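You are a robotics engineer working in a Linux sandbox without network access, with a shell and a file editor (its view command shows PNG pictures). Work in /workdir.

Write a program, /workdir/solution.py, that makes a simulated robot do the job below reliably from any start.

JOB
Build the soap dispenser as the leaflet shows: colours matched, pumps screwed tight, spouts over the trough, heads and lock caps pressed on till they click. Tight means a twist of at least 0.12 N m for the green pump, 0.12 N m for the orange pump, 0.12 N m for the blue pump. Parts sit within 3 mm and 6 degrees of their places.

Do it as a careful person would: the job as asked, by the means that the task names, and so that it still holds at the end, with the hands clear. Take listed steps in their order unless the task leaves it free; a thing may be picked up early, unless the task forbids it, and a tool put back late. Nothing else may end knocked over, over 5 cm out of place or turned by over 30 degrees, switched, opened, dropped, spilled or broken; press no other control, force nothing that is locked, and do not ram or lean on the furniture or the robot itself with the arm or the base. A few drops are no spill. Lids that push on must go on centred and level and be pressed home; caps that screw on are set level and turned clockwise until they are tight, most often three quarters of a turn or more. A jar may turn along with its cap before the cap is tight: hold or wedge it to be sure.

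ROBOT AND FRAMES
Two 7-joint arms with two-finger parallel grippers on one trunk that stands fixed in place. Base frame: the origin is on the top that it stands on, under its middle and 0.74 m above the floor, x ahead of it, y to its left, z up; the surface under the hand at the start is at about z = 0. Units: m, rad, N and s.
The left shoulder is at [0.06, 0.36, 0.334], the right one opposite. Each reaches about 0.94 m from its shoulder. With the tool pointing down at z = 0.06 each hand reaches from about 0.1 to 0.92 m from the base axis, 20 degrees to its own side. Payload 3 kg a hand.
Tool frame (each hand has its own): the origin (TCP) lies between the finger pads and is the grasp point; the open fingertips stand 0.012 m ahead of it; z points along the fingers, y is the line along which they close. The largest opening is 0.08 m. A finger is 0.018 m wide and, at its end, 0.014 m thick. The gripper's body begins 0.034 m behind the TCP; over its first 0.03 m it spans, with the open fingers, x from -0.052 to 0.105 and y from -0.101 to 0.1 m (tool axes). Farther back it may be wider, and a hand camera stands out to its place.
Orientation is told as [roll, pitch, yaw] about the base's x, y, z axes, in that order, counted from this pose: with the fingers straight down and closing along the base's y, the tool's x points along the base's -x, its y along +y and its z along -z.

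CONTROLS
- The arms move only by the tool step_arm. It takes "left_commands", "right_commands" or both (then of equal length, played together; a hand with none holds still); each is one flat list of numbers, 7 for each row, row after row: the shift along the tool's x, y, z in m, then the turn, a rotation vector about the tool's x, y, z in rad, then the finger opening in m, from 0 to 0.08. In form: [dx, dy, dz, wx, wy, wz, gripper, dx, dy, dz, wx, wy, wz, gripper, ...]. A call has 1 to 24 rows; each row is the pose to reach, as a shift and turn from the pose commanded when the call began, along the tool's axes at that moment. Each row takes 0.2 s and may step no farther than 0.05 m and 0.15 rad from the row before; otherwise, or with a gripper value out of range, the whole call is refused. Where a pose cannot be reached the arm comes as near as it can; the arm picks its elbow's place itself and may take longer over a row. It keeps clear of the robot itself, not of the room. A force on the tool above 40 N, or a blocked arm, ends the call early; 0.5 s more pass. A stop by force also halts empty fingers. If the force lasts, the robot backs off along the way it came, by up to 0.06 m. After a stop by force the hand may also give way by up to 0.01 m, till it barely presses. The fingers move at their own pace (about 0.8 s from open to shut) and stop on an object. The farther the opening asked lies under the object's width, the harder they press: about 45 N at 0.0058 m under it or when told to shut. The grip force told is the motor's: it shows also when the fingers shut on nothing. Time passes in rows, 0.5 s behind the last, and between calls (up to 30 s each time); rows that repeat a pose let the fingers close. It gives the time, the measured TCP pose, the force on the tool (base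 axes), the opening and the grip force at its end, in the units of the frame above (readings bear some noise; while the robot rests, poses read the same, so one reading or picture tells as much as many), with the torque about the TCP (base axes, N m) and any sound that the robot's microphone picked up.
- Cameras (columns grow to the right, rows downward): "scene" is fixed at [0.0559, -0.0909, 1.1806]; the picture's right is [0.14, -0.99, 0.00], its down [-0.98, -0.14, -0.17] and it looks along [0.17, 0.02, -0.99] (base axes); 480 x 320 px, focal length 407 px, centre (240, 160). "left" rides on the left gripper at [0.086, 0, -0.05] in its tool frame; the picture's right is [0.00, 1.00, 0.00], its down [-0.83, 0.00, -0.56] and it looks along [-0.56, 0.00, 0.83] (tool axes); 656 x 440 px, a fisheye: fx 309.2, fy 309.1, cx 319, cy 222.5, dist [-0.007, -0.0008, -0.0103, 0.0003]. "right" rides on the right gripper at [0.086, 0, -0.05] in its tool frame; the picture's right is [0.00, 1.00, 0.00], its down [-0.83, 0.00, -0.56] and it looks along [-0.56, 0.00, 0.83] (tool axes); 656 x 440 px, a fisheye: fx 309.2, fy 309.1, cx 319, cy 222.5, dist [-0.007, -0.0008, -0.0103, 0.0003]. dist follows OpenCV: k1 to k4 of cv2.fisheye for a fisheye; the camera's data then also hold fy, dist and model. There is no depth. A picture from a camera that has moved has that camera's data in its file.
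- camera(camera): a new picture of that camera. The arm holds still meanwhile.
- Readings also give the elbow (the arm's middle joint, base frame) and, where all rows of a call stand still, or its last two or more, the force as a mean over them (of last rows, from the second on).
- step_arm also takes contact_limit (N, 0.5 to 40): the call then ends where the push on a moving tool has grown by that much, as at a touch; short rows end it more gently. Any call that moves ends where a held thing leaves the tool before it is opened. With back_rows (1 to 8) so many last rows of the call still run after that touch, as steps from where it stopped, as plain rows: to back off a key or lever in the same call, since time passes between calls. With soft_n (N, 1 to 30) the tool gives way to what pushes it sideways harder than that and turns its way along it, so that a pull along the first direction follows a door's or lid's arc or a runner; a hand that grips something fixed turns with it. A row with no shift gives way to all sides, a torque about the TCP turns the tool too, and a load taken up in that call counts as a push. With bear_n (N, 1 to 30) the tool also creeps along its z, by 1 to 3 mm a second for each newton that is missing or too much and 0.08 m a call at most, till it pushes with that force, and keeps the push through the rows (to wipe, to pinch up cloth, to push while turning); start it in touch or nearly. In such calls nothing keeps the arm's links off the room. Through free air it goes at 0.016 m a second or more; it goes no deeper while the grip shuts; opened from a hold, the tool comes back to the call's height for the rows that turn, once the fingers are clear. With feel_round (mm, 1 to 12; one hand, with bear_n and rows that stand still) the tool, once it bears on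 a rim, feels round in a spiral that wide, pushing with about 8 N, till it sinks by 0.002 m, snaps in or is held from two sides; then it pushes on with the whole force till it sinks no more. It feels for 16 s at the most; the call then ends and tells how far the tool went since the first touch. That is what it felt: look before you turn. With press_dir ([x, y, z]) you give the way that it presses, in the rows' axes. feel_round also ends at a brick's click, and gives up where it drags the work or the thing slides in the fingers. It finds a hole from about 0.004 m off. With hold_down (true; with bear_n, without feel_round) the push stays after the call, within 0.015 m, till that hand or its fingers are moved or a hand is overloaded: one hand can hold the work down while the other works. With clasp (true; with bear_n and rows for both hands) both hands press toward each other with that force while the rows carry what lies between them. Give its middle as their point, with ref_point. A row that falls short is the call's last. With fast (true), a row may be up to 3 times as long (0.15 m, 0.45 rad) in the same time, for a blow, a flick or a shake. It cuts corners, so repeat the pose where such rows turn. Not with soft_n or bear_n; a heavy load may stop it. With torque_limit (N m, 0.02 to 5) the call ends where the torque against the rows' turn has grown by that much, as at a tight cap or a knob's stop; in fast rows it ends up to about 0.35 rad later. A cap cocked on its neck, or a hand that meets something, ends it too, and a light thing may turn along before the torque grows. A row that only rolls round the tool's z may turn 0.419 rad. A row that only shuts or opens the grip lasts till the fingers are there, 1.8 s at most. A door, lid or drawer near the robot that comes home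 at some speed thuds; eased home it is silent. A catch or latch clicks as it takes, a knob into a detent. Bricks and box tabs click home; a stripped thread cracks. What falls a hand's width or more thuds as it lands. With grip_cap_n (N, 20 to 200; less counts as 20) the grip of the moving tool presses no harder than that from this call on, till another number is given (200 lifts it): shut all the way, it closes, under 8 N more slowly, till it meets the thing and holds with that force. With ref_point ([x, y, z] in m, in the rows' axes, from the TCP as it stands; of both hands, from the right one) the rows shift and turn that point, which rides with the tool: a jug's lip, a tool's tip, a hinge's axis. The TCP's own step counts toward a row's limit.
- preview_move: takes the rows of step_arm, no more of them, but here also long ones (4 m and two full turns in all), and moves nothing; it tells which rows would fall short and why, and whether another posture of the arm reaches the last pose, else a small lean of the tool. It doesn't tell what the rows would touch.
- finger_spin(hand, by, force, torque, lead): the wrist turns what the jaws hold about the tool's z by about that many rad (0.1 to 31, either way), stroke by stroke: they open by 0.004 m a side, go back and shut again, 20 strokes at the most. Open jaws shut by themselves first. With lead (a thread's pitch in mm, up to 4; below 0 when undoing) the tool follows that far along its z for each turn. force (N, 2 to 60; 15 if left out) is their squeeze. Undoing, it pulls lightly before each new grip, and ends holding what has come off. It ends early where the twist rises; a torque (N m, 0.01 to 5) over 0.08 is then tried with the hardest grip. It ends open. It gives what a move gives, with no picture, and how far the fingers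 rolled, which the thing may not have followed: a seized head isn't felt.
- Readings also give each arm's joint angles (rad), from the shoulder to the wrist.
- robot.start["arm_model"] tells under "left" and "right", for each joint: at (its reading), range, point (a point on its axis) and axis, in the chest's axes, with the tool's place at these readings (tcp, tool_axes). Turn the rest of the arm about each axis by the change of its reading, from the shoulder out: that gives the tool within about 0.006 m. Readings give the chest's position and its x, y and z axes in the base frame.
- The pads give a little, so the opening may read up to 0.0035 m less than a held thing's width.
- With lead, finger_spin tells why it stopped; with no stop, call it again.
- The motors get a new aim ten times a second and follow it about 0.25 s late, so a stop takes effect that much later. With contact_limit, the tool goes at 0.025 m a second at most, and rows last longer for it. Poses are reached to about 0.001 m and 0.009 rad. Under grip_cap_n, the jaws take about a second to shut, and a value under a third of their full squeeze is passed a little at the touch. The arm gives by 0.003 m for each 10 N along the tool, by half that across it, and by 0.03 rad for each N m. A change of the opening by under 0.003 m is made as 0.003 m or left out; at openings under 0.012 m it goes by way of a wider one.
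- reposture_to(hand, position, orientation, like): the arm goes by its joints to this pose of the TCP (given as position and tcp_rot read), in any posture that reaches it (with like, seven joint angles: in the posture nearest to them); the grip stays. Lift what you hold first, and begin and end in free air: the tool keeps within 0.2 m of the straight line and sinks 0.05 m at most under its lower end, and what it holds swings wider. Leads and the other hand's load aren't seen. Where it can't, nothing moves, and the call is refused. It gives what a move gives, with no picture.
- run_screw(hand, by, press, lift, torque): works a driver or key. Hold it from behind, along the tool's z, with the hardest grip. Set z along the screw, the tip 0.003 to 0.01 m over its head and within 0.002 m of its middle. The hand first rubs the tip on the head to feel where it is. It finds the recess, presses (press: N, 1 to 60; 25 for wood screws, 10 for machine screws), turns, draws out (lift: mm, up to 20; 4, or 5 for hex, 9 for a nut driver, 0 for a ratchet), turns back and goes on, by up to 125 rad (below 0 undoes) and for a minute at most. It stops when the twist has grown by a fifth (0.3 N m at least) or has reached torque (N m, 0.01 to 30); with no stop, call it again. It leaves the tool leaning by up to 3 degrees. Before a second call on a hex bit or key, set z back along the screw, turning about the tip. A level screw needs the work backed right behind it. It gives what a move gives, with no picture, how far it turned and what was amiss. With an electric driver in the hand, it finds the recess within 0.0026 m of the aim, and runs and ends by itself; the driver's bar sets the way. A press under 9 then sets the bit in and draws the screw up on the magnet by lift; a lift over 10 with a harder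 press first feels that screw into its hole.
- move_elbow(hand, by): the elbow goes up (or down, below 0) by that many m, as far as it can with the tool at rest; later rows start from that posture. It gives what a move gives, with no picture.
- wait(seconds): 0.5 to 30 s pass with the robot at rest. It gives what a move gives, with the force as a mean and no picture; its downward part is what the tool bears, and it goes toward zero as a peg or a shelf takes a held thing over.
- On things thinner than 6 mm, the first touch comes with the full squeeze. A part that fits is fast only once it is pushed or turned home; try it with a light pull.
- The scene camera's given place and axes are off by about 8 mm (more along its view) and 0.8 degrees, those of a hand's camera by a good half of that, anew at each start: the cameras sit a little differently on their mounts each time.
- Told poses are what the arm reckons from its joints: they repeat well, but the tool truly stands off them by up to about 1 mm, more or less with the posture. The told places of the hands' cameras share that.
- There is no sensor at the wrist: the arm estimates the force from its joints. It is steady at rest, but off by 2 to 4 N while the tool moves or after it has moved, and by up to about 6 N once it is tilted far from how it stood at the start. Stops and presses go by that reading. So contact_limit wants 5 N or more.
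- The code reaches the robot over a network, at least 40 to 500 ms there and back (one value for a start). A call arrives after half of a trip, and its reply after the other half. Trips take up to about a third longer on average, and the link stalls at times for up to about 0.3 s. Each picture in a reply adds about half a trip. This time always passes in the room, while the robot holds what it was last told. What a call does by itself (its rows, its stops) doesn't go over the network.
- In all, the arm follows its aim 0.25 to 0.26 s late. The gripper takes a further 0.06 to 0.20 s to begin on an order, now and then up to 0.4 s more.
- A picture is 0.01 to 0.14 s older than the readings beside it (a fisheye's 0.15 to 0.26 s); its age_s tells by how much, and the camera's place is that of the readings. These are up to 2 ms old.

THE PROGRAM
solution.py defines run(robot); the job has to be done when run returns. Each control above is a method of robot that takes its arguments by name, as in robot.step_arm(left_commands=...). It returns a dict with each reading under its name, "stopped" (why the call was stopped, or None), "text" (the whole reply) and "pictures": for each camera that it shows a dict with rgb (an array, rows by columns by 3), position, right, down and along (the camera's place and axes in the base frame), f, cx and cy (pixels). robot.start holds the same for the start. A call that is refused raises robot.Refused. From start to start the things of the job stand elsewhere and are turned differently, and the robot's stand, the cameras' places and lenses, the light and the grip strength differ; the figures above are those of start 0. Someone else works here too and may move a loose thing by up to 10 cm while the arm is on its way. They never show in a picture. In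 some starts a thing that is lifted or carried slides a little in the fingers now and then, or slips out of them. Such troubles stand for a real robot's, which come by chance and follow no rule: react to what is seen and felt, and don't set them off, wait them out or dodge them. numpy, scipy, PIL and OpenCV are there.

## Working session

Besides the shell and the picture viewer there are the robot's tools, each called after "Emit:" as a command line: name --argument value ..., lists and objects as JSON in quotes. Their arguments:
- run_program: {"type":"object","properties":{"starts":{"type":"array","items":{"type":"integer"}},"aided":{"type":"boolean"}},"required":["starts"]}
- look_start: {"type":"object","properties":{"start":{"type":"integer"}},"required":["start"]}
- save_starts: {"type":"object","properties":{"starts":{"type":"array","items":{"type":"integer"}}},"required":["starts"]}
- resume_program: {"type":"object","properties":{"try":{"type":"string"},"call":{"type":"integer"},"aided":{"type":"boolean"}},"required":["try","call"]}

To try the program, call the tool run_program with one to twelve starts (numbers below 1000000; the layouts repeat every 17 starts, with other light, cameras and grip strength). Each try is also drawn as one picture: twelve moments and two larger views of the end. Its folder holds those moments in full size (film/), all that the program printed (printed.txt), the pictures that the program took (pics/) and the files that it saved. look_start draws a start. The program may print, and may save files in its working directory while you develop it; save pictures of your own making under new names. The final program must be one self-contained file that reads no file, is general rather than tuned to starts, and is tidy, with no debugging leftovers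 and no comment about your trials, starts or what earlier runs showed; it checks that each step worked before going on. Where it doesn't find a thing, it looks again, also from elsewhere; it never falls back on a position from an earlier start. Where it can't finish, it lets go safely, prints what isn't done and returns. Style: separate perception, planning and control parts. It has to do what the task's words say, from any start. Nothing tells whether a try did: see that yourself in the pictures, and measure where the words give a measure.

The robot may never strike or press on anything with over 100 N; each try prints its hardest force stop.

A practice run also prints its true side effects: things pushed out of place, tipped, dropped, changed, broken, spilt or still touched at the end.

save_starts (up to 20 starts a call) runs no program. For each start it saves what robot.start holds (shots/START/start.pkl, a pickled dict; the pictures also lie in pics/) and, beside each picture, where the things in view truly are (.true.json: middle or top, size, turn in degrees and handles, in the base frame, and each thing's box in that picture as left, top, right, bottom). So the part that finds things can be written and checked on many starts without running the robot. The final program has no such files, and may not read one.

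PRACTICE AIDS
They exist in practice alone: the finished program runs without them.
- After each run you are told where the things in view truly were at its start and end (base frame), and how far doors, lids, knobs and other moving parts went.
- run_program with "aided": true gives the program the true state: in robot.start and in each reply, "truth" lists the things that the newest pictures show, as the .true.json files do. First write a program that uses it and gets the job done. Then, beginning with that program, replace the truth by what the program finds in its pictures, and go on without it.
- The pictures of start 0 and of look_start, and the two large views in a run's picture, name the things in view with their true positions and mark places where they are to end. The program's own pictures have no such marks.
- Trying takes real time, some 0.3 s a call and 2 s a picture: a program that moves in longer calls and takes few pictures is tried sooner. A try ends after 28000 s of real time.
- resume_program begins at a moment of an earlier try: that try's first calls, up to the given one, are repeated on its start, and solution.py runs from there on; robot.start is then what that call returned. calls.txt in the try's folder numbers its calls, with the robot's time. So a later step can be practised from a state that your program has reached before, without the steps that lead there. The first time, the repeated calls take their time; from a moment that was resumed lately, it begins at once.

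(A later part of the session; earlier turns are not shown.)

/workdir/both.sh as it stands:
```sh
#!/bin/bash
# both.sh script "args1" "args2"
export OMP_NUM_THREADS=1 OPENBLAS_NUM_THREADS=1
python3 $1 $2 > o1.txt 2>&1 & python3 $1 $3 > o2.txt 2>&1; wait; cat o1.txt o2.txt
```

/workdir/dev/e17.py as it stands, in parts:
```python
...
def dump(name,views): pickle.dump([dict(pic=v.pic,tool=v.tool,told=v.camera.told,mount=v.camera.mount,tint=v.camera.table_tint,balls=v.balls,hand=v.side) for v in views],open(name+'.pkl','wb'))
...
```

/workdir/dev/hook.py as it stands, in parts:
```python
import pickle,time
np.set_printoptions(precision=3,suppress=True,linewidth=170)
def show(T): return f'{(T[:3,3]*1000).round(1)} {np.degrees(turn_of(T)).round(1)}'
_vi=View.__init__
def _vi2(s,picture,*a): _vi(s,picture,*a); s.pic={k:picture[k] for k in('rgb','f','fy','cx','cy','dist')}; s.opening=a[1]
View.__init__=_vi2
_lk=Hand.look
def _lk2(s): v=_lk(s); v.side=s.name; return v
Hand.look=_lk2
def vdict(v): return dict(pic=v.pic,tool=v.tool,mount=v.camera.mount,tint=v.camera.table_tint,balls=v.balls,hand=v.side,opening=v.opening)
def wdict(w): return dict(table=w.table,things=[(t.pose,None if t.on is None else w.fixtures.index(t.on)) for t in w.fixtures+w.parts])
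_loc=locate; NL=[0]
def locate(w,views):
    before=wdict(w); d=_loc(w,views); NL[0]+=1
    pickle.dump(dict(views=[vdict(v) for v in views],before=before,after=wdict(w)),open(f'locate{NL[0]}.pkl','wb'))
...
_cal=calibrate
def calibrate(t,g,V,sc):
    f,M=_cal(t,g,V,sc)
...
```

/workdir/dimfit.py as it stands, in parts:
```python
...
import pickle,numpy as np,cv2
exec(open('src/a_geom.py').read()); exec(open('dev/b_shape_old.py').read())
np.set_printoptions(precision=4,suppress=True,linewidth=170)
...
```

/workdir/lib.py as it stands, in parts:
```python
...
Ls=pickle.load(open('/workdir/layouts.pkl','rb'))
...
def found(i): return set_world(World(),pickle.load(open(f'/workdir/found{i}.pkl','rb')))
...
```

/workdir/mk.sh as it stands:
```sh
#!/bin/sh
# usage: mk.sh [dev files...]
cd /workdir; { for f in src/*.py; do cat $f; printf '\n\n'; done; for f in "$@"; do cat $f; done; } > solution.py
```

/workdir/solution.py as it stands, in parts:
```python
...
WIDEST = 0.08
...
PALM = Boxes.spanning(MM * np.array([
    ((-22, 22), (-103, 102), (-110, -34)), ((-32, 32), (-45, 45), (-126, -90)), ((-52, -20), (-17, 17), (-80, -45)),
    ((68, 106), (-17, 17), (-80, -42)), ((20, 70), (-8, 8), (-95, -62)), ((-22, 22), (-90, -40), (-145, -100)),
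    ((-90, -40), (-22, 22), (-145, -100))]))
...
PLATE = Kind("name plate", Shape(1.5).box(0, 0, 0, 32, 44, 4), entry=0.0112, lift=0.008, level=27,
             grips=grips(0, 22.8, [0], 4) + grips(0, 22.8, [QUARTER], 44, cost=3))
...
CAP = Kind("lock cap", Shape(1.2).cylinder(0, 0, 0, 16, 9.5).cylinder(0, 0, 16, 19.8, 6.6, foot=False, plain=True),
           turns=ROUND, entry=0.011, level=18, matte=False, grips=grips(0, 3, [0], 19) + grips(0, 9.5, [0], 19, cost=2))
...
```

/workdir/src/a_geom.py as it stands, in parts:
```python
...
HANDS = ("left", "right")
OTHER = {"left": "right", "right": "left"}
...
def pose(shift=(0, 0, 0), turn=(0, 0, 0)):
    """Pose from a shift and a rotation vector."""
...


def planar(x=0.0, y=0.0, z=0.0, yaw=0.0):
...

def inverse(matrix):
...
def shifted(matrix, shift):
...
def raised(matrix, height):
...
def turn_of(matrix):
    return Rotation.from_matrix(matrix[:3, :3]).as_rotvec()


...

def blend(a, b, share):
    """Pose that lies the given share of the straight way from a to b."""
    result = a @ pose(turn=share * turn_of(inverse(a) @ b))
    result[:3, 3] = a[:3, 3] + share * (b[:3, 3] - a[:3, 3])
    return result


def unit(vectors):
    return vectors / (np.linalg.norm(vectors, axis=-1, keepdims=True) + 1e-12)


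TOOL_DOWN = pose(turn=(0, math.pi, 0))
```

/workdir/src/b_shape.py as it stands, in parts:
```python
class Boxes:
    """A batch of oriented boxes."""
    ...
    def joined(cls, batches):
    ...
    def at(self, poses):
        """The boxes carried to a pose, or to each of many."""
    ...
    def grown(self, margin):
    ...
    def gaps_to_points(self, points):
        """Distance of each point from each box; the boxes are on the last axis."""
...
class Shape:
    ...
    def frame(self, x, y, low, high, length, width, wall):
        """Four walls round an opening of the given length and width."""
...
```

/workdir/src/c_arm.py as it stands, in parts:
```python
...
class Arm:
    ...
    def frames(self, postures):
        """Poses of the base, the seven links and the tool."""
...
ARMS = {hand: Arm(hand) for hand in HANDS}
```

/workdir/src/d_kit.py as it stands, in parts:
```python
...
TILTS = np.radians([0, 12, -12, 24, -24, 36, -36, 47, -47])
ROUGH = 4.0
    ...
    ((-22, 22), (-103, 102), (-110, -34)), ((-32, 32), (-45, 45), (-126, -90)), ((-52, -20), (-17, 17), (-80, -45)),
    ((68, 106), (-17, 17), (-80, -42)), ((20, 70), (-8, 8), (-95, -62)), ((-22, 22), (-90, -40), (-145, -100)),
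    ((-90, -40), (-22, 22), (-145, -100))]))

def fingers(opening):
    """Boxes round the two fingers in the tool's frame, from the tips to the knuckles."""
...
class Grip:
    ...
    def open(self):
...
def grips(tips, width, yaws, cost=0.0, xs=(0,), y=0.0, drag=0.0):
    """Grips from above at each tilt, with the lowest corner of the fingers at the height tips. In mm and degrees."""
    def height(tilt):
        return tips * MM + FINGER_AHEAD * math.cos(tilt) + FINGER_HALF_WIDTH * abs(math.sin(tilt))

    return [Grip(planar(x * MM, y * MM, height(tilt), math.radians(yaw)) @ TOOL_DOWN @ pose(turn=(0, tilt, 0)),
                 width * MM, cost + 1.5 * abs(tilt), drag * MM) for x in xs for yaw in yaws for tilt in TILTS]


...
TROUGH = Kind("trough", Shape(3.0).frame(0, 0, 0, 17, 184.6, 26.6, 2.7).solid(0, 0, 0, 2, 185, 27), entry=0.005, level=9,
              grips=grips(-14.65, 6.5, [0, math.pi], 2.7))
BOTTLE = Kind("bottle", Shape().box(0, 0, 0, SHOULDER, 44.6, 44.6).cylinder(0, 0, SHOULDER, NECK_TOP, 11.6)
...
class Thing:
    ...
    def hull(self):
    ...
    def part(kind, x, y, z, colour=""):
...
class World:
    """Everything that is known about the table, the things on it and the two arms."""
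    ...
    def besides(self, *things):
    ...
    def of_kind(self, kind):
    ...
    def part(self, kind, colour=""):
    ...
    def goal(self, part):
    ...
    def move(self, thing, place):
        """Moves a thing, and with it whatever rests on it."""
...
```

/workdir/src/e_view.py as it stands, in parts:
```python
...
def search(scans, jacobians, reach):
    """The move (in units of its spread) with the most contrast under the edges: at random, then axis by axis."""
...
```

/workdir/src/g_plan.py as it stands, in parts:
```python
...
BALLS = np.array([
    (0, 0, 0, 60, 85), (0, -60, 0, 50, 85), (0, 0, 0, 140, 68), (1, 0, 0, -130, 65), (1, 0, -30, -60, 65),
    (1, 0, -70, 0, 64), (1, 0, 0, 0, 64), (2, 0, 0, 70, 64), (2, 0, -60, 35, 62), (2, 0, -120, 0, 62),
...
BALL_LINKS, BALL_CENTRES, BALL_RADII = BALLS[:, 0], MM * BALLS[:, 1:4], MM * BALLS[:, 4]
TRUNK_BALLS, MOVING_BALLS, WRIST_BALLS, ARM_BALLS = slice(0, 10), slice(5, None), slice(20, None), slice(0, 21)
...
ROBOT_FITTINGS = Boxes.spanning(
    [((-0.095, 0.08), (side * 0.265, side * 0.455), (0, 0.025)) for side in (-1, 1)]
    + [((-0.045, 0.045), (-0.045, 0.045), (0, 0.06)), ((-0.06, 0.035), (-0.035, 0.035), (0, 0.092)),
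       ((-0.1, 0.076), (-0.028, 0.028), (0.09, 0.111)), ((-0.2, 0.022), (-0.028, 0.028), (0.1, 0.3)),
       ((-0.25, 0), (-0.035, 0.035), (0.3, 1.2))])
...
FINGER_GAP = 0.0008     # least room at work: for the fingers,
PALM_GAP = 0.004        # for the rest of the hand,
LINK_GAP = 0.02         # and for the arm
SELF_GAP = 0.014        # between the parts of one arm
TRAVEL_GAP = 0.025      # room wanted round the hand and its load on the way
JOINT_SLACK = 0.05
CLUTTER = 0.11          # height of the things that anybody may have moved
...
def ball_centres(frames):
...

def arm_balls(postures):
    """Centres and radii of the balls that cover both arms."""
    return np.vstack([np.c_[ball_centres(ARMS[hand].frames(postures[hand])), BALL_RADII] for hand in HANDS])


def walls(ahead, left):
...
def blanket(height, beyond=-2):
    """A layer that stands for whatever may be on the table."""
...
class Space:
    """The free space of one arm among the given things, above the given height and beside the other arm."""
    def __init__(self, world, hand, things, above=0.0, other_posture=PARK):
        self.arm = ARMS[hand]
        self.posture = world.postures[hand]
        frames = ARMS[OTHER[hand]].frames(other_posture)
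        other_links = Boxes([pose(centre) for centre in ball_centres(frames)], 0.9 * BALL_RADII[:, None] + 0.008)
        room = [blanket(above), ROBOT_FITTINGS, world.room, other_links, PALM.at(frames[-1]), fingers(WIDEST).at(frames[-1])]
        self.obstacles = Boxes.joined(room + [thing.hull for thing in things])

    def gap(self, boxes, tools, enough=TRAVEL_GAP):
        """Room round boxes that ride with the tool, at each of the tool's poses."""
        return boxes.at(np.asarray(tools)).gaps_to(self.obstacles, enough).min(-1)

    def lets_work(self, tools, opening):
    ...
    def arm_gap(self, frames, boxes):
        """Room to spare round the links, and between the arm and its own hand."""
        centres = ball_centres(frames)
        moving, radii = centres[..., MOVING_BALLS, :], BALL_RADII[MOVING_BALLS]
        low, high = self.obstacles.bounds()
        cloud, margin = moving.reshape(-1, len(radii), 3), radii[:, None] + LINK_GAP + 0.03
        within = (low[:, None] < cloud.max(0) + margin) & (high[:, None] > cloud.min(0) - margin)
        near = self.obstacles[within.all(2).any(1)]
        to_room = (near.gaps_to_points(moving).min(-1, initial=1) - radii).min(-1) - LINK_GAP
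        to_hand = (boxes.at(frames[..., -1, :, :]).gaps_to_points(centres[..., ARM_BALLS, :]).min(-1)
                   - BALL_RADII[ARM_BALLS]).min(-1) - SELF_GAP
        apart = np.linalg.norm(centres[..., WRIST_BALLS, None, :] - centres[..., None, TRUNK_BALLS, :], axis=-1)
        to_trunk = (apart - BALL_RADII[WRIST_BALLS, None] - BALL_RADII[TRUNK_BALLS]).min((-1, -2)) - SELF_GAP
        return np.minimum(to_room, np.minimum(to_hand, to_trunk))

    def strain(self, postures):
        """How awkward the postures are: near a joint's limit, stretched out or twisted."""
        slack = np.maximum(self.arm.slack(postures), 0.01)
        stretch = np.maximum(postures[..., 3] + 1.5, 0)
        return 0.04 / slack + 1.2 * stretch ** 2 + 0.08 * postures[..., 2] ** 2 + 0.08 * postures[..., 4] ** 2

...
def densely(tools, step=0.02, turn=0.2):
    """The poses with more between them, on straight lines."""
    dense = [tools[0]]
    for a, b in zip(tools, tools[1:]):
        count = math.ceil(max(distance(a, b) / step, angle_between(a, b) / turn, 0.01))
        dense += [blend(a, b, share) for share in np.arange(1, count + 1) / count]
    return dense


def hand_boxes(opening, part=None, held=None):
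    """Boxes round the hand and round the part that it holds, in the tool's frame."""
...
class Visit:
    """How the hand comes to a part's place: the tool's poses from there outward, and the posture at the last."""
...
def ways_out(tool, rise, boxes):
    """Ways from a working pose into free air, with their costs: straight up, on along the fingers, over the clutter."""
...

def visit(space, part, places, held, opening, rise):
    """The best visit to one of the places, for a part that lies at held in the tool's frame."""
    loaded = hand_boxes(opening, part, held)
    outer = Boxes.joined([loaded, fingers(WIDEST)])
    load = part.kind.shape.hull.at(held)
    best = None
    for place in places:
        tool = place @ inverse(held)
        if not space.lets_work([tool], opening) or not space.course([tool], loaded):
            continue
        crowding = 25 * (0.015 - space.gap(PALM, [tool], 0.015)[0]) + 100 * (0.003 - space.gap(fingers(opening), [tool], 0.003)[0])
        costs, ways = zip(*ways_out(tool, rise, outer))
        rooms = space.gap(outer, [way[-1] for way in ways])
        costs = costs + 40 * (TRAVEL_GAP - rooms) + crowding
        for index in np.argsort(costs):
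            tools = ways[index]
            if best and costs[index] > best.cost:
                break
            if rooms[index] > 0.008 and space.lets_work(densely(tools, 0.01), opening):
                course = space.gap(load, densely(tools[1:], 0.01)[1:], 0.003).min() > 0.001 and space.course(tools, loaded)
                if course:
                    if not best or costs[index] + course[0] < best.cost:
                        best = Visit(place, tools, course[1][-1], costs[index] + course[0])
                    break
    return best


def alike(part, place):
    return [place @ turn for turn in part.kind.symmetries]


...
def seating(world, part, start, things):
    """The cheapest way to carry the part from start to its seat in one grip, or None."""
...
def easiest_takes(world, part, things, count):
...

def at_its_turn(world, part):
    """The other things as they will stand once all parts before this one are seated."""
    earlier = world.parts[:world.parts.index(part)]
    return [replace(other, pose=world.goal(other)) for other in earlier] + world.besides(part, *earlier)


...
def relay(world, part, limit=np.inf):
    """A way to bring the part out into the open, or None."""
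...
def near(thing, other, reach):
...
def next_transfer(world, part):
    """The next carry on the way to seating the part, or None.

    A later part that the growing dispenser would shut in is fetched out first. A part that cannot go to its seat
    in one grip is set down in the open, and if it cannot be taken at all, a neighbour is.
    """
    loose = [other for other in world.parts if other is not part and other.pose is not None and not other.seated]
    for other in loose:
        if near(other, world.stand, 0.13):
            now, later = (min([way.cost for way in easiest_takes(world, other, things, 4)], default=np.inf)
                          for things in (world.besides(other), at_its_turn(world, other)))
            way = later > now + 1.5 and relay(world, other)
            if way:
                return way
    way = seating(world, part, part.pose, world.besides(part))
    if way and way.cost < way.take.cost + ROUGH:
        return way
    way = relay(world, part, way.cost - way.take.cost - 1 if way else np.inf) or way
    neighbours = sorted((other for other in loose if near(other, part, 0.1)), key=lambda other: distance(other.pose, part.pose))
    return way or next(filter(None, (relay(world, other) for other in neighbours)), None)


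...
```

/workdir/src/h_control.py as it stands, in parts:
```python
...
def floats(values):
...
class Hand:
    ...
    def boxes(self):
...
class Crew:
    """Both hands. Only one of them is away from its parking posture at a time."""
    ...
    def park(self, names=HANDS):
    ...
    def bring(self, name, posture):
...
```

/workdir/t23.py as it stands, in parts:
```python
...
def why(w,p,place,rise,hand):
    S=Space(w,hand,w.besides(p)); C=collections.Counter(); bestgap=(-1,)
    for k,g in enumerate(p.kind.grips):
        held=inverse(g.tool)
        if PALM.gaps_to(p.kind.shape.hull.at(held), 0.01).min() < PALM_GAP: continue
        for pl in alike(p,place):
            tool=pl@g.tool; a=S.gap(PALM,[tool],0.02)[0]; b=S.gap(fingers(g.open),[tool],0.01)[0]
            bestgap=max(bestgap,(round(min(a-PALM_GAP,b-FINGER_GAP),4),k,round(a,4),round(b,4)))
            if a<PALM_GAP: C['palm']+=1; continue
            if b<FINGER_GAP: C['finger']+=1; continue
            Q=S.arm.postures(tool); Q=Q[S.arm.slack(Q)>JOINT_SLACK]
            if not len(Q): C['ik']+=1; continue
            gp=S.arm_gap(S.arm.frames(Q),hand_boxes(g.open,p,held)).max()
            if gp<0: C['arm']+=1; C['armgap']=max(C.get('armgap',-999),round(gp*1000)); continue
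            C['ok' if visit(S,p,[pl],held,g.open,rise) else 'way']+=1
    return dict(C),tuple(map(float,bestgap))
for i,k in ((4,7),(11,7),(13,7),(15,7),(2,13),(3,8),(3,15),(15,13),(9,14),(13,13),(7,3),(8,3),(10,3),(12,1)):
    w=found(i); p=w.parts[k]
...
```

```bash
cd /workdir && python - <<'E'
p='src/g_plan.py'; s=open(p).read()
a=s.index("def visit(space"); b=s.index("def alike(")
s=s[:a]+'''def visit(space, part, places, held, opening, rise):
    """The best visit to one of the places, for a part that lies at held in the tool's frame."""
    loaded = hand_boxes(opening, part, held)
    outer = Boxes.joined([loaded, fingers(WIDEST)])
    load = part.kind.shape.hull.at(held)
    working = np.array(places) @ inverse(held)
    palm_gaps, finger_gaps = space.gap(PALM, working, 0.015), space.gap(fingers(opening), working, 0.003)
    crowding = 25 * (0.015 - palm_gaps) + 100 * (0.003 - finger_gaps)
    fitting = np.flatnonzero((palm_gaps > PALM_GAP) & (finger_gaps > FINGER_GAP))
    reached = [(crowding[index] + course[0], index) for index in fitting for course in [space.course([working[index]], loaded)] if course]
    best = None
    for least, index in sorted(reached)[:6]:
        if best and least + 0.15 > best.cost:
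            break
        costs, ways = zip(*ways_out(working[index], rise, outer))
        rooms = space.gap(outer, [way[-1] for way in ways])
        costs = costs + 40 * (TRAVEL_GAP - rooms) + crowding[index]
        for cost, room, tools in sorted(zip(costs, rooms, ways), key=lambda option: option[0]):
            if best and cost > best.cost:
                break
            if room > 0.008 and space.lets_work(densely(tools, 0.01), opening):
                course = space.gap(load, densely(tools[1:], 0.01)[1:], 0.003).min() > 0.001 and space.course(tools, loaded)
                if course:
                    if not best or cost + course[0] < best.cost:
                        best = Visit(places[index], tools, course[1][-1], cost + course[0])
                    break
    return best


'''+s[b:]
s=s.replace('''        if near(other, world.stand, 0.13):
            now, later = (min([way.cost for way in easiest_takes(world, other, things, 4)], default=np.inf)
                          for things in (world.besides(other), at_its_turn(world, other)))
            way = later > now + 1.5 and relay(world, other)
            if way:
                return way
''','''        if part.kind is not PLATE and near(other, world.stand, 0.12):
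            later = ease(world, other, at_its_turn(world, other))
            way = later > 2 and later > ease(world, other, world.besides(other)) + 1.5 and relay(world, other)
            if way:
                return way
''')
s=s.replace('''def at_its_turn(''','''def ease(world, part, things):
    return min([way.cost for way in easiest_takes(world, part, things, 2)], default=np.inf)


def at_its_turn(''')
s=s.replace("if part.kind is not PLATE and near(other","if near(other")
open(p,'w').write(s)
p='src/a_geom.py'; s=open(p).read()
s=s.replace("    return Rotation.from_matrix(matrix[:3, :3]).as_rotvec()","    return Rotation.from_matrix(matrix[:3, :3]).as_rotvec()")
open(p,'w').write(s)
p='src/g_plan.py'; s=open(p).read()
s=s.replace("        dense += [blend(a, b, share) for share in np.arange(1, count + 1) / count]","        dense += between(a, b, np.arange(1, count + 1) / count)")
open(p,'w').write(s)
p='src/a_geom.py'; s=open(p).read()
a=s.index("def blend("); b=s.index("def unit(")
s=s[:a]+'''def between(a, b, shares):
    """The poses that lie the given shares of the straight way from a to b."""
    turn, shift = turn_of(inverse(a) @ b), b[:3, 3] - a[:3, 3]
    return [shifted(a @ pose(turn=share * turn), share * shift) for share in shares]


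'''+s[b:]
open(p,'w').write(s)
E
grep -n blend src/*.py; python - <<'E'
from lib import *
w=found(0); p=w.parts[3]
for q in w.parts[:3]: q.pose=w.goal(q); q.on=w.stand
S=Space(w,'left',w.besides(p)); g=p.kind.grips[0]; print(g.open,g.rough)
for pl in (p.pose,w.goal(p)):
    T=pl@g.tool; print(S.gap(PALM,[T]),S.gap(fingers(g.open),[T]),visit(S,p,alike(p,pl),inverse(g.tool),g.open,0.005) is not None)
print(seating(w,p,p.pose,w.besides(p)))
E
```

```text
0.0165 False
[0.025] [-0.0129] False
[-0.0006] [-0.0134] False
None
```

```bash
cd /workdir && python - <<'E'
p='src/d_kit.py'; s=open(p).read()
s=s.replace("grips=grips(-14.65, 6.5, [0, math.pi], 2.7))","""grips=grips(6.5, 2.7, [0, 180], y=-14.65) + grips(6.5, 2.7, [0, 180], 1, xs=(-45, 45), y=-14.65)
              + grips(6.5, 2.7, [90], 2, xs=(-93.65, 93.65)) + grips(6.5, 32, [0], ROUGH, xs=(0, -45, 45, -80, 80)))""")
open(p,'w').write(s)
E
grep -n "grips(" src/d_kit.py; time ./both.sh t21.py "0 1 2 3 4 5 6 7" "8 9 10 11 12 13 14 15 16"
```

```text
42:def grips(tips, width, yaws, cost=0.0, xs=(0,), y=0.0, drag=0.0):
100:             grips=grips(22.8, 4, [0]) + grips(22.8, 4, [0], 1, xs=(-12, 12)) + grips(22.8, 44, [90], 2))
102:              grips=grips(6.5, 2.7, [0, 180], y=-14.65) + grips(6.5, 2.7, [0, 180], 1, xs=(-45, 45), y=-14.65)
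103:              + grips(6.5, 2.7, [90], 2, xs=(-93.65, 93.65)) + grips(6.5, 32, [0], ROUGH, xs=(0, -45, 45, -80, 80)))
106:              grips=grips(62, 46, [0]) + grips(85, 23.2, [0, 22, 45, 68], ROUGH))
108:           grips=grips(1, 46, [0]) + grips(1, 46, [0], ROUGH, xs=(-45, 45))
109:           + [grip for drag in (-13, 13) for grip in grips(1, 46, [0], ROUGH, xs=(0, -45, 45), drag=drag)])
111:           turns=ROUND, entry=0.011, level=18, matte=False, grips=grips(3, 19, [0]) + grips(9.5, 19, [0], ROUGH))
114:            turns=ROUND, entry=0.08, lift=0.068, level=9, rests=(resting(90),), grips=grips(3, 32, [0]))
118:            grips=grips(3, 23, [90, -90]) + grips(9, 23, [90, -90], 0.6) + grips(6, 23, [65, 115, -65, -115], 1.2)
119:            + grips(9, 62.5, [0, 180], ROUGH, y=-19.75) + grips(9, 6.6, [90, -90], ROUGH + 0.5, y=-30))
0 RELAY-bar:l0.0+0.1+0.3 plat plat plat trou bott bott bott bar cap cap pump pump pump head head head:r1.8+0.6+0.2 24
1 RELAY-bar:r0.0+0.2+0.3 RELAY-plat:l1.0+1.8+0.1 RELAY-trou:l0.3+0.6+0.1 RELAY-plat:l1.2+0.4+0.2 plat plat trou:l1.3+0.1+2.0 bott:l0.3+0.9+2.0 bott bott bar cap cap pump pump pump head:l1.5+2.2+1.3 head head 38
2 RELAY-bar:l0.0+0.3+0.3 plat plat plat:l2.3+1.7+0.2 trou bott bott bott bar cap cap pump pump pump head:NONE head head 31
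3 plat plat RELAY-plat:l2.6+0.3+0.2 plat trou bott bott bott bar RELAY-head:r5.2+1.0+0.4 cap:NONE cap pump pump pump head head head 39
4 plat plat plat trou bott bott bott RELAY-bar:l4.0+0.2+0.3 bar cap cap pump pump pump head head head 16
5 plat plat plat:r2.3+0.8+1.1 trou bott bott bott bar cap cap pump pump pump head:r1.5+2.0+0.5 head:r2.1+0.8+0.1 head 18
6 RELAY-bar:l0.0+0.3+0.3 plat plat plat trou bott bott bott bar cap cap:NONE pump pump pump head head:r2.1+0.2+0.3 head 19
7 RELAY-bar:l0.0+0.3+0.3 plat plat plat trou:l2.3+0.7+0.4 bott bott RELAY-bott:r4.9+1.3+0.1 bott bar cap cap pump pump pump head head head 14
8 plat plat plat trou bott bott bott bar RELAY-cap:l5.2+0.4+0.2 cap cap pump pump pump head head head:r1.8+2.1+1.3 24
9 RELAY-bar:r0.0+0.3+0.3 plat:l2.3+1.9+1.0 plat:l0.6+2.5+0.6 plat trou:l1.3+0.4+1.6 bott bott bott bar cap cap pump pump pump head head head 18
10 RELAY-bar:l0.0+0.3+0.4 plat plat plat:l0.9+1.2+0.5 trou:l1.3+1.1+0.2 bott bott bott bar cap cap pump pump pump head:l1.8+0.8+0.2 head head 38
11 RELAY-bar:l4.0+0.4+0.3 plat plat:r2.3+0.4+0.3 plat:r2.3+0.7+0.5 trou bott bott bott bar cap cap pump pump pump head head head 23
12 RELAY-bar:l0.0+0.1+0.3 plat RELAY-plat:r0.6+1.1+0.4 plat:NONE plat trou bott bott bott bar cap:r1.2+1.4+0.1 cap pump pump pump head RELAY-head:r4.3+0.4+0.2 head head 75
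13 RELAY-bar:r4.0+0.3+0.3 plat:l2.3+1.8+1.1 plat:l0.0+1.8+0.8 plat:l2.6+0.7+0.8 trou bott bott bott:l0.6+1.5+0.4 bar cap cap pump pump pump RELAY-head:l4.0+0.1+0.3 head head head 29
14 RELAY-bar:r0.0+0.1+0.5 plat:l2.3+1.9+1.1 plat plat trou bott bott bott bar cap cap pump pump pump RELAY-head:l4.0+0.2+0.8 head head head 29
15 plat plat plat:l1.3+1.6+0.1 trou bott bott bott RELAY-bar:l4.0+0.3+0.4 bar cap cap pump pump pump head:r0.6+2.3+0.5 head head 17
16 RELAY-bar:r0.0+0.3+0.3 plat:l1.9+1.3+0.5 plat plat trou bott bott bott bar cap cap pump pump pump head head head 29
real	4m42.010s
user	7m56.936s
sys	0m1.156s
```

```bash
cd /workdir && python - <<'E'
s=open('t23.py').read()
a=s.index('for i,k in'); 
s=s[:a]+'''for i,k in eval(sys.argv[1]):
    w=found(i); p=w.parts[k]
    if i in (6,13):
        for c,P in zip(w.of_kind(CAP),[P for k,c,P in Ls[i] if k=='lock cap']): c.pose=P
    for q in w.parts[:k]: q.pose=w.goal(q); q.on=w.stand
    print(i,p,(p.pose[:3,3]*1000).round())
    for h in HANDS: print('    ',h,why(w,p,p.pose,p.kind.lift,h))
'''
open('t23.py','w').write(s)
E
python t23.py "((2,13),(3,8),(6,9),(12,1))"
```

```text
2 green pump head [ 236. -419.    1.]
     left ({'palm': 108}, (-0.0066, 82.0, -0.0026, 0.0028))
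     right ({'palm': 98, 'finger': 4, 'ik': 4, 'arm': 2, 'armgap': -9}, (0.0052, 77.0, 0.02, 0.006))
3 lock cap [ 184. -336.    1.]
     left ({'palm': 432}, (-0.0189, 11.0, -0.0149, 0.008))
     right ({'arm': 35, 'armgap': -32, 'palm': 345, 'ik': 52}, (0.0092, 14.0, 0.02, 0.01))
6 lock cap [116. 469.   0.]
     left ({'arm': 203, 'armgap': 0, 'ik': 91, 'palm': 134, 'finger': 3, 'way': 1}, (0.0087, 16.0, 0.0169, 0.0095))
     right ({'palm': 432}, (-0.0078, 15.0, -0.0038, 0.0075))
12 orange name plate [ 93. -30.   5.]
     left ({'palm': 72}, (-0.0024, 25.0, 0.0016, 0.01))
     right ({'palm': 72}, (-0.0024, 25.0, 0.0016, 0.01))
```

```bash
cd /workdir && python - <<'E'
import pickle
o=pickle.load(open('runs/024_start0/oracle.pkl','rb'))
for x in o:
    if x[3] in (150,180,210) and x[4] in (0,-15,-30) and x[1] in(0.122,0.15) or x[3] in (0,330) and x[4] in (30,45) and x[1]==0.122: print(x[:5],x[-1].split('row 1:')[-1].replace('no clear posture reaches the last pose from here','NO').replace('rad about the base axes',''))
E
```

```text
('right', 0.122, 0, 0, 30)  the arm would meet the robot's body; short by 0.189 m and 0.14 rad; NO; it does with the tool turned by [0.0, 0.524, 0.0] )
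('right', 0.122, 0, 0, 45)  the arm would meet the robot's body; short by 0.036 m and 0.035 rad; NO; it does with the tool turned by [-0.122, 0.192, 0.14] )
('right', 0.122, 0, 150, 0)  the arm would meet the robot's body; short by 0.28 m and 1.1 rad; NO)
('right', 0.122, 0, 150, -15)  the arm would meet the robot's body; short by 0.264 m and 1.03 rad; NO; it does with the tool turned by [-0.122, 0.506, 0.087] )
('right', 0.122, 0, 150, -30)  joint 2, 4 at its end (1 is at the shoulder); short by 0.149 m and 0.576 rad; NO; it does with the tool turned by [-0.052, 0.244, 0.087] )
('right', 0.122, 0, 180, 0)  the arm would meet the robot's body; short by 0.283 m and 1.344 rad; NO)
('right', 0.122, 0, 180, -15)  the arm would meet the robot's body; short by 0.249 m and 1.169 rad; NO; it does with the tool turned by [-0.349, 0.367, 0.087] )
('right', 0.122, 0, 180, -30)  the arm would meet the robot's body; short by 0.147 m and 0.681 rad; NO; it does with the tool turned by [-0.157, 0.192, 0.087] )
('right', 0.122, 0, 210, 0)  the arm would meet the robot's body; short by 0.275 m and 1.065 rad; NO)
('right', 0.122, 0, 210, -15)  the arm would meet the robot's body; short by 0.25 m and 0.977 rad; NO)
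('right', 0.122, 0, 210, -30)  the arm would meet the robot's body; short by 0.215 m and 0.855 rad; NO; it does with the tool turned by [0.192, 0.105, -0.14] )
('right', 0.122, 0, 330, 30)  the arm would meet the robot's body; short by 0.179 m and 0.192 rad; NO; it does with the tool turned by [-0.087, 0.489, 0.192] )
('right', 0.122, 0, 330, 45)  the arm would meet the robot's body; short by 0.042 m and 0.052 rad; NO; it does with the tool turned by [-0.017, 0.227, 0.14] )
('left', 0.122, 0, 0, 30)  the arm would meet the robot's body; short by 0.072 m and 0.052 rad; NO)
('left', 0.122, 0, 0, 45)  the arm would meet the robot's body; short by 0.054 m and 0.035 rad; NO; it does with the tool turned by [-0.262, 0.367, 0.262] )
('left', 0.122, 0, 150, 0)  the arm would meet the robot's body; short by 0.373 m and 0.977 rad; NO)
('left', 0.122, 0, 150, -15)  the arm would meet the robot's body; short by 0.391 m and 1.047 rad; NO)
('left', 0.122, 0, 150, -30)  the arm would meet the robot's body; short by 0.391 m and 1.047 rad; NO; it does with the tool turned by [-0.401, 0.227, 0.262] )
('left', 0.122, 0, 180, 0)  the arm would meet the robot's body; short by 0.436 m and 1.396 rad; NO)
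('left', 0.122, 0, 180, -15)  the arm would meet the robot's body; short by 0.44 m and 1.414 rad; NO; it does with the tool turned by [-0.349, 0.367, 0.087] )
('left', 0.122, 0, 180, -30)  the arm would meet the robot's body; short by 0.436 m and 1.396 rad; NO; it does with the tool turned by [-0.157, 0.192, 0.087] )
('left', 0.122, 0, 210, 0)  the arm would meet the robot's body; short by 0.097 m and 0.262 rad; NO)
('left', 0.122, 0, 210, -15)  the arm would meet the robot's body; short by 0.071 m and 0.192 rad; NO; it does with the tool turned by [-0.262, 0.454, 0.0] )
('left', 0.122, 0, 210, -30)  the arm would meet the robot's body; short by 0.031 m and 0.087 rad; NO; it does with the tool turned by [-0.122, 0.227, 0.0] )
('left', 0.122, 0, 330, 30)  the arm would meet the robot's body; short by 0.081 m and 0.052 rad; NO)
('left', 0.122, 0, 330, 45)  the arm would meet the robot's body; short by 0.084 m and 0.087 rad; NO)
('right', 0.15, 0, 150, 0)  the arm would meet the robot's body; short by 0.261 m and 1.03 rad; NO; it does with the tool turned by [-0.227, 0.122, 0.0] )
('right', 0.15, 0, 150, -15)  the arm would meet the robot's body; short by 0.237 m and 0.942 rad; another posture of the arm reaches the last pose)
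('right', 0.15, 0, 150, -30) every row is in reach
('right', 0.15, 0, 180, 0)  the arm would meet the robot's body; short by 0.263 m and 1.257 rad; NO; it does with the tool turned by [-0.192, 0.192, 0.0] )
('right', 0.15, 0, 180, -15)  the arm would meet the robot's body; short by 0.19 m and 0.908 rad; another posture of the arm reaches the last pose)
('right', 0.15, 0, 180, -30) every row is in reach
('right', 0.15, 0, 210, 0)  the arm would meet the robot's body; short by 0.26 m and 1.03 rad; NO; it does with the tool turned by [-0.122, 0.227, 0.0] )
('right', 0.15, 0, 210, -15)  the arm would meet the robot's body; short by 0.225 m and 0.89 rad; another posture of the arm reaches the last pose)
('right', 0.15, 0, 210, -30)  the arm would meet the robot's body; short by 0.163 m and 0.663 rad; another posture of the arm reaches the last pose)
```

```bash
cd /workdir && cat > dev/e19.py <<'E'
def prev(H,tools,op=0.03):
    steps=[inverse(H.aim)@t for t in tools]
    rows=[[*s[:3,3],*turn_of(s),op] for s in steps]
    return H.robot.preview_move(**{f'{H.name}_commands':floats(rows)})['text']
def run(robot):
    w=World(); C=Crew(robot,w); w.room=walls(0.75,0.6)
    for H in C: H.move(raised(H.aim,0.1))
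    C.park(); out=[]; H=C.hands['left']
    for yaw in (0,30,60,90,120,150,180,210):
        S=Space(w,'left',[],0.13); C.bring('left',S.course([planar(0.3,-0.15,0.22,math.radians(yaw+30))@TOOL_DOWN])[1][-1])
        for az in (0,30,60,90):
            for tilt in (0,15,30,45):
                for z,op in ((0.018,0.03),(0.018,0.08),(0.06,0.03),(0.12,0.03)):
                    if z>0.02 and az not in (0,60) or op>0.05 and az: continue
                    def T(r): return planar(0.06,-0.36,0,math.radians(az))@planar(r,0,z,math.radians(yaw))@pose(turn=(0,math.radians(tilt if yaw<=90 else -tilt),0))@TOOL_DOWN
                    out.append((az,yaw,tilt,z,op,T(0.24),T(0.04),prev(H,[T(0.24),T(0.04)],op)))
    pickle.dump(out,open('oracle.pkl','wb'))
E
./mk.sh dev/hook.py dev/e19.py
```

```text
(no output)
```

Emit:
run_program --starts '[0]'

```text
start 0: the program ran to its end; ended at 65 s after 304 calls; force stops 0; side effects: none; picture: runs/025_start0/film.png
truly, at the start (base frame, m): dispenser stand middle [0.287, -0.115, 0.054], turned -98.0 degrees; green square bottle middle [0.342, 0.374, 0.051], turned -97.0 degrees; green name plate middle [0.235, 0.123, 0.022], turned -103.0 degrees; orange square bottle middle [0.157, 0.097, 0.051], turned 57.0 degrees; orange name plate middle [0.251, 0.191, 0.022], turned -103.0 degrees; blue square bottle middle [0.544, 0.278, 0.051], turned 27.0 degrees; blue name plate middle [0.267, 0.259, 0.022], turned -103.0 degrees; lock bar middle [0.42, -0.141, 0.015], turned -87.0 degrees; drip trough middle [0.419, 0.169, 0.009], turned -95.0 degrees; green pump middle [0.377, -0.501, 0.076], turned -84.0 degrees; green pump head middle [0.209, -0.626, 0.01], turned -15.0 degrees; orange pump middle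 [0.362, -0.362, 0.076], turned -84.0 degrees; orange pump head middle [0.466, -0.326, 0.01], turned 48.0 degrees; blue pump middle [0.369, -0.431, 0.076], turned -84.0 degrees; blue pump head middle [0.193, -0.505, 0.009], turned -110.0 degrees; lock cap middle [0.261, 0.046, 0.01], turned 110.0 degrees
truly, at the end (base frame, m): dispenser stand middle [0.287, -0.115, 0.054], turned -98.0 degrees; orange square bottle middle [0.157, 0.097, 0.051], turned 57.0 degrees; blue square bottle middle [0.544, 0.278, 0.051], turned 27.0 degrees; lock bar middle [0.42, -0.141, 0.015], turned -87.0 degrees; drip trough middle [0.419, 0.169, 0.009], turned -95.0 degrees; green pump middle [0.377, -0.501, 0.076], turned -84.0 degrees; green pump head middle [0.209, -0.626, 0.01], turned -15.0 degrees; orange pump middle [0.362, -0.362, 0.076], turned -84.0 degrees; orange pump head middle [0.466, -0.326, 0.01], turned 48.0 degrees; blue pump middle [0.369, -0.431, 0.076], turned -84.0 degrees; blue pump head middle [0.193, -0.505, 0.009], turned -110.0 degrees; lock cap middle [0.096, -0.141, 0.01], turned -138.0 degrees; bar rest middle [0.42, -0.141, 0.006], turned -87.0 degrees; pump rest middle [0.369, -0.431, 0.045], turned -84.0 degrees; dispenser leaflet middle [0.625, -0.181, 0.133], turned -91.0 degrees; head board middle [0.227, -0.441, 0.008], turned -80.0 degrees
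```

```bash
cd /workdir && python - <<'E'
import pickle,re,collections
o=pickle.load(open('runs/025_start0/oracle.pkl','rb'))
D=collections.defaultdict(list)
for az,yaw,tilt,z,op,A,B,t in o:
    m=re.search(r'short: row 2 \(row 2: (.*?); short by ([\d.]+) m and ([\d.]+)',t)
    D[z,op,az,yaw].append(f"{40+float(m[2])*1000:4.0f}{'b' if 'body' in m[1] else 'o' if 'other' in m[1] else 'j'}" if m else '  -  ')
K=sorted({k[:3] for k in D})
print('yaw',(0,30,60,90,120,150,180,210))
for k in K: print(k,' |'.join(''.join(D[k+(y,)]) for y in (0,30,60,90,120,150,180,210)))
E
```

```text
yaw (0, 30, 60, 90, 120, 150, 180, 210)
(0.018, 0.03, 0)  212b 190b 162b  -   | 227o 188o 157b 137b | 194b 183b 170b  -   | 203b 203b 203b 201b | 190o  -    -    -   | 159b 149o  -    -   | 178o 142b 124b  -   | 176o 143b 131b 118b
(0.018, 0.03, 30)  214b 191b 164b 137b | 215o 185o 160b 138b | 195b 184b 170b 160b | 205b 205b 205b 203b | 193b 179b 168b 156b | 157b 146b 132b 117b | 156b 144b 127b 110b | 157b 146b 132b 120b
(0.018, 0.03, 60)  213b 192b 165b 137b |  -   181b 167o 140b | 193b 181b 168b 157b | 206b 206b 204b 203b | 195b 183b 170b 159b | 159b 146b 132b 118b | 157b 145b 127b 110b | 158b 146b 132b 119b
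(0.018, 0.03, 90)   -    -   165o  -   |  -    -    -    -   | 190b 185b  -    -   | 204b  -    -    -   |  -    -    -    -   | 159o 144b  -    -   | 156o  -    -    -   |  -    -    -    -  
(0.018, 0.08, 0)  212b 190b 162b  -   | 227o 188o 157b 137b | 194b 183b 170b  -   | 203b 203b 203b 201b | 190o  -    -    -   | 159b 149o  -    -   | 178o 142b 124b  -   | 176o 143b 131b 118b
(0.06, 0.03, 0)  212o 188b 160b  -   | 227o 178o 156b 137b | 194b 183b 170b  -   | 203b 203b 203b 201b | 198o  -    -    -   | 159b 159o  -    -   | 165b 151o 124b  -   | 165b 148o 135b 137b
(0.06, 0.03, 60)  213b 190b 165o 112b |  -   190b 192o 136b | 193b 181b 168b 159b | 206b 206b 204b 203b | 195b 183b 170b 159b | 162o 146b 140o 137b | 162o 145b 127b 112b | 161o 146b 135b 136b
(0.12, 0.03, 0)  190o 153o 123o  -   | 238o 201o 142o 137b | 180o 159b 158b 156b | 178o 195b 198b 199b | 178o  -    -    -   | 170o 140o  -    -   | 178o 127o 112o  -   | 178o 140b 135o 137b
(0.12, 0.03, 60)  198o 149o 120o 126o |  -   217b 201o 139o | 171o 159b 157b 159b | 171o 196b 198b 199b | 171o 160b 169o 159b | 173o 153o 140b 137b | 173o 123o 112b 126o | 173o 133b 135b 140b
```

```bash
cd /workdir
cat > t25.py <<'E'
from lib import *
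import re
o=pickle.load(open('runs/025_start0/oracle.pkl','rb'))
rows=[]
for az,yaw,tilt,z,op,A,B,t in o:
    m=re.search(r'short: row 2 \(row 2: (.*?); short by ([\d.]+) m and ([\d.]+)',t)
    if m and 'body' in m[1]:
        T=shifted(B,unit(A[:3,3]-B[:3,3])*float(m[2])); rows.append((az,yaw,tilt,z,op,T))
for top in (0.06,0.08,0.09,0.1,0.11):
    P=np.array([(0.06,-0.36,z) for z in np.linspace(0,top,12)])
    g=np.array([hand_boxes(op).at(T).gaps_to_points(P).min() for *_,op,T in rows])*1000
    print(top,np.percentile(g,[0,10,50,90,100]).round(1))
P=np.array([(0.06,-0.36,z) for z in np.linspace(0,0.09,12)])
import collections; D=collections.defaultdict(list)
for az,yaw,tilt,z,op,T in rows: D[z,yaw,tilt].append(hand_boxes(op).at(T).gaps_to_points(P).min()*1000)
for z in (0.018,0.06,0.12):
    print(z,' | '.join(' '.join(f'{np.mean(D[z,y,t]):3.0f}' if D[z,y,t] else '  -' for t in (0,15,30,45)) for y in (0,30,60,90,120,150,180,210)))
E
python t25.py
```

```text
0.06 [ 87.5  94.5 104.5 125.2 184.5]
0.08 [ 76.2  93.5 101.1 115.8 171.3]
0.09 [ 71.7  92.8 100.7 111.7 165.1]
0.1 [ 68.4  91.2  99.7 109.9 159.4]
0.11 [ 66.5  87.5  99.  107.1 154.1]
0.018 107  99  94  97 |   -  98  92  96 |  99  97  94  95 | 102 102 102 100 | 100  95  94  94 |  79  95 104  92 |  72  95 103  96 |  78  94 103  92
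0.06 108 105 107  98 |   - 113 107 110 | 100  97  94  95 | 103 103 102 101 | 101  98  95  95 | 102 108   - 111 | 103 110 109  98 | 107 108 110 110
0.12   -   -   -   - |   - 165   - 114 |   - 102 110 117 |   - 113 113 112 |   - 103   - 118 |   -   - 117 114 |   -   - 102   - |   - 115 113 116
```

```bash
cd /workdir && python - <<'E'
p='src/d_kit.py'; s=open(p).read()
s=s.replace(""" ((-22, 22), (-90, -40), (-145, -100)),
    ((-90, -40), (-22, 22), (-145, -100))]))""",""" ((-22, 22), (-90, -40), (-145, -100))]))""")
s=s.replace("xs=(0,), y=0.0, drag=0.0):","xs=(0,), y=0.0, drags=(0,)):").replace("for x in xs for yaw in yaws for tilt in TILTS]","for x in xs for drag in drags for yaw in yaws for tilt in TILTS]")
s=s.replace("""grips=grips(1, 46, [0]) + grips(1, 46, [0], ROUGH, xs=(-45, 45))
           + [grip for drag in (-13, 13) for grip in grips(1, 46, [0], ROUGH, xs=(0, -45, 45), drag=drag)])""","""grips=grips(1, 46, [0]) + grips(1, 46, [0], ROUGH, xs=(0, -45, 45), drags=(0, -13, 13)))""")
s=s.replace("grips=grips(3, 19, [0]) + grips(9.5, 19, [0], ROUGH))","\n           grips=grips(3, 19, [0]) + grips(8, 19, [0], ROUGH) + grips(6, 19, [0], ROUGH + 0.5, drags=(-25, 25)))").replace("matte=False, \n","matte=False,\n")
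s=s.replace("+ grips(9, 6.6, [90, -90], ROUGH + 0.5, y=-30))","+ grips(9, 6.6, [90, -90], ROUGH + 0.5, y=-30)\n            + grips(6, 23, [90, -90], ROUGH + 0.5, drags=(-23, 23)))")
s=s.replace("grips(22.8, 4, [0], 1, xs=(-12, 12))","grips(22.8, 4, [0], 1, xs=(-14, 14))")
open(p,'w').write(s)
p='src/g_plan.py'; s=open(p).read()
s=s.replace("(0, 0, 0, 60, 85), (0, -60, 0, 50, 85), (0, 0, 0, 140, 68), (1, 0, 0, -130, 65)","(0, 0, 0, 25, 88), (0, 0, 0, 70, 88), (0, 0, 0, 140, 74), (1, 0, 0, -130, 65)")
a=s.index("        frames = ARMS[OTHER[hand]].frames(other_posture)"); b=s.index("    def gap(self")
s=s[:a]+'''        frames = ARMS[OTHER[hand]].frames(other_posture)
        self.other_centres = ball_centres(frames)
        room = [blanket(above), ROBOT_FITTINGS, world.room, hand_boxes(WIDEST).at(frames[-1]).grown(0.01)]
        self.obstacles = Boxes.joined(room + [thing.hull for thing in things])

'''+s[b:]
a=s.index("        to_hand = (boxes.at("); b=s.index("    def strain(")
s=s[:a]+'''        hand = boxes.at(frames[..., -1, :, :])
        to_hand = (hand.gaps_to_points(centres[..., ARM_BALLS, :]).min(-1) - BALL_RADII[ARM_BALLS]).min(-1) - SELF_GAP
        to_trunk = ball_gap(centres[..., WRIST_BALLS, :], BALL_RADII[WRIST_BALLS], centres[..., TRUNK_BALLS, :], BALL_RADII[TRUNK_BALLS])
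        other_radii = BALL_RADII + np.where(BALL_LINKS > 0, OTHER_GAP, SELF_GAP)
        to_other = np.minimum((hand.gaps_to_points(self.other_centres).min(-1) - other_radii).min(-1),
                              ball_gap(moving, radii, self.other_centres, other_radii))
        return np.minimum.reduce([to_room, to_hand, to_trunk - SELF_GAP, to_other])

'''+s[b:]
s=s.replace('''def arm_balls(postures):''','''def ball_gap(centres, radii, other_centres, other_radii):
    apart = np.linalg.norm(centres[..., :, None, :] - other_centres[..., None, :, :], axis=-1)
    return (apart - radii[:, None] - other_radii).min((-1, -2))


def arm_balls(postures):''')
s=s.replace("SELF_GAP = 0.014        # between the parts of one arm\n","SELF_GAP = 0.014        # between the parts of one arm\nOTHER_GAP = 0.03        # between the two arms\n")
s=s.replace('"""Room to spare round the links, and between the arm and its own hand."""','"""Room to spare round the links, and between the parts of the robot."""')
open(p,'w').write(s)
E
cat >> t23.py <<'E'
E
python t23.py "((2,13),(3,8),(6,9),(12,1),(3,15),(15,13))"; python t24.py | grep -v "^(" | python -c "
import sys,re,numpy as np
R=[(m[0],int(m[2])) for l in sys.stdin for m in re.findall(r'([Yy~.]) *(-?\d+)/(-?\d+)',l)]
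print('ok',sorted(g for c,g in R if c in 'Yy')[:25]); print('no',sorted(g for c,g in R if c in '~.')[-25:])"
```

```text
2 green pump head [ 236. -419.    1.]
     left ({'palm': 133, 'finger': 4, 'arm': 6, 'armgap': -14, 'ik': 1}, (0.0052, 77.0, 0.02, 0.006))
     right ({'palm': 133, 'finger': 4, 'ik': 4, 'arm': 3, 'armgap': -1}, (0.0052, 77.0, 0.02, 0.006))
3 lock cap [ 184. -336.    1.]
     left ({'arm': 160, 'armgap': -27, 'palm': 636, 'ik': 4, 'finger': 64}, (0.0082, 16.0, 0.0164, 0.009))
     right ({'arm': 91, 'armgap': -27, 'palm': 636, 'ik': 73, 'finger': 64}, (0.0082, 16.0, 0.0164, 0.009))
6 lock cap [116. 469.   0.]
     left ({'arm': 306, 'armgap': -5, 'ik': 149, 'palm': 285, 'finger': 124}, (0.0072, 16.0, 0.0154, 0.008))
     right ({'ik': 383, 'arm': 72, 'armgap': -69, 'palm': 285, 'finger': 124}, (0.0072, 16.0, 0.0154, 0.008))
12 orange name plate [ 93. -30.   5.]
     left ({'palm': 70, 'ok': 1, 'arm': 1, 'armgap': -10}, (0.0057, 34.0, 0.0097, 0.0065))
     right ({'palm': 70, 'ok': 1, 'arm': 1, 'armgap': -10}, (0.0057, 34.0, 0.0097, 0.0065))
3 blue pump head [ 146. -447.    0.]
     left ({'ik': 64, 'arm': 37, 'armgap': -59, 'palm': 43}, (0.0084, 106.0, 0.0158, 0.0092))
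     right ({'arm': 73, 'armgap': -2, 'ik': 28, 'palm': 43}, (0.0084, 106.0, 0.0158, 0.0092))
15 green pump head [ 113. -477.   -1.]
     left ({'ik': 85, 'arm': 10, 'armgap': -72, 'palm': 49}, (0.0077, 106.0, 0.0159, 0.0085))
     right ({'arm': 65, 'armgap': 0, 'ik': 25, 'palm': 49, 'ok': 4, 'way': 1}, (0.0077, 106.0, 0.0159, 0.0085))
ok [-13, -13, -6, -6, -6, -6, -6, -6, -6, -6, -5, -5, -5, -4, -3, -3, -3, -3, -1, -1, 0, 0, 0, 0, 1]
no [-17, -17, -17, -17, -16, -16, -15, -13, -13, -12, -12, -12, -11, -11, -11, -9, -9, -7, -7, -7, -5, -5, -4, -2, -2]
```

```bash
cd /workdir && sed -i 's/^SELF_GAP = 0.014 /SELF_GAP = 0.011 /' src/g_plan.py && sed -i 's/for pl in alike(p,place):/for pl in [x@g.tool@planar(y=g.drag)@held for x in alike(p,place)]:/' t23.py && python t23.py "((2,13),(3,8),(6,9),(3,15))"; time ./both.sh t21.py "2 3 15" "6 12"
```

```text
2 green pump head [ 236. -419.    1.]
     left ({'palm': 119, 'finger': 18, 'arm': 6, 'armgap': -11, 'ik': 1}, (0.0052, 77.0, 0.02, 0.006))
     right ({'palm': 119, 'finger': 18, 'ik': 4, 'arm': 3, 'armgap': -1}, (0.0052, 77.0, 0.02, 0.006))
3 lock cap [ 184. -336.    1.]
     left ({'arm': 230, 'armgap': -21, 'palm': 603, 'ik': 6, 'finger': 25}, (0.0082, 16.0, 0.0164, 0.009))
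     right ({'arm': 115, 'armgap': -21, 'palm': 603, 'ik': 121, 'finger': 25}, (0.0082, 16.0, 0.0164, 0.009))
6 lock cap [116. 469.   0.]
     left ({'arm': 367, 'armgap': 0, 'ik': 145, 'palm': 284, 'finger': 65, 'ok': 2, 'way': 1}, (0.0072, 16.0, 0.0154, 0.008))
     right ({'ik': 426, 'arm': 89, 'armgap': -58, 'palm': 284, 'finger': 65}, (0.0072, 16.0, 0.0154, 0.008))
3 blue pump head [ 146. -447.    0.]
     left ({'ik': 57, 'arm': 30, 'armgap': -59, 'palm': 45, 'finger': 12}, (0.0084, 106.0, 0.0158, 0.0092))
     right ({'arm': 66, 'armgap': -1, 'ik': 20, 'palm': 45, 'ok': 1, 'finger': 12}, (0.0084, 106.0, 0.0158, 0.0092))
2 RELAY-bar:l0.0+0.3+0.3 plat plat plat:l2.3+1.6+0.2 trou bott bott bott bar cap cap pump pump pump head:NONE head head 24
3 plat plat RELAY-plat:l2.6+0.3+0.2 plat trou bott bott bott bar RELAY-head:r5.2+1.1+0.4 cap:NONE cap pump pump pump head head head 80
15 plat plat plat:r0.6+1.4+0.5 trou bott bott bott RELAY-bar:l4.0+0.3+0.4 bar cap cap pump pump pump head:r0.6+2.3+0.5 head head 24
6 RELAY-bar:l0.0+0.3+0.3 plat plat plat trou bott bott bott bar cap RELAY-cap:l5.7+1.0+0.1 cap pump pump pump head head:r2.1+0.2+0.5 head 20
12 RELAY-bar:l0.0+0.1+0.3 plat plat:l2.9+0.6+0.4 plat:l1.3+1.6+0.2 trou bott bott bott bar RELAY-cap:r5.7+1.0+0.1 cap cap pump pump pump head RELAY-head:r4.3+0.4+0.2 head head 84
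real	2m7.682s
user	3m50.874s
sys	0m0.377s
```

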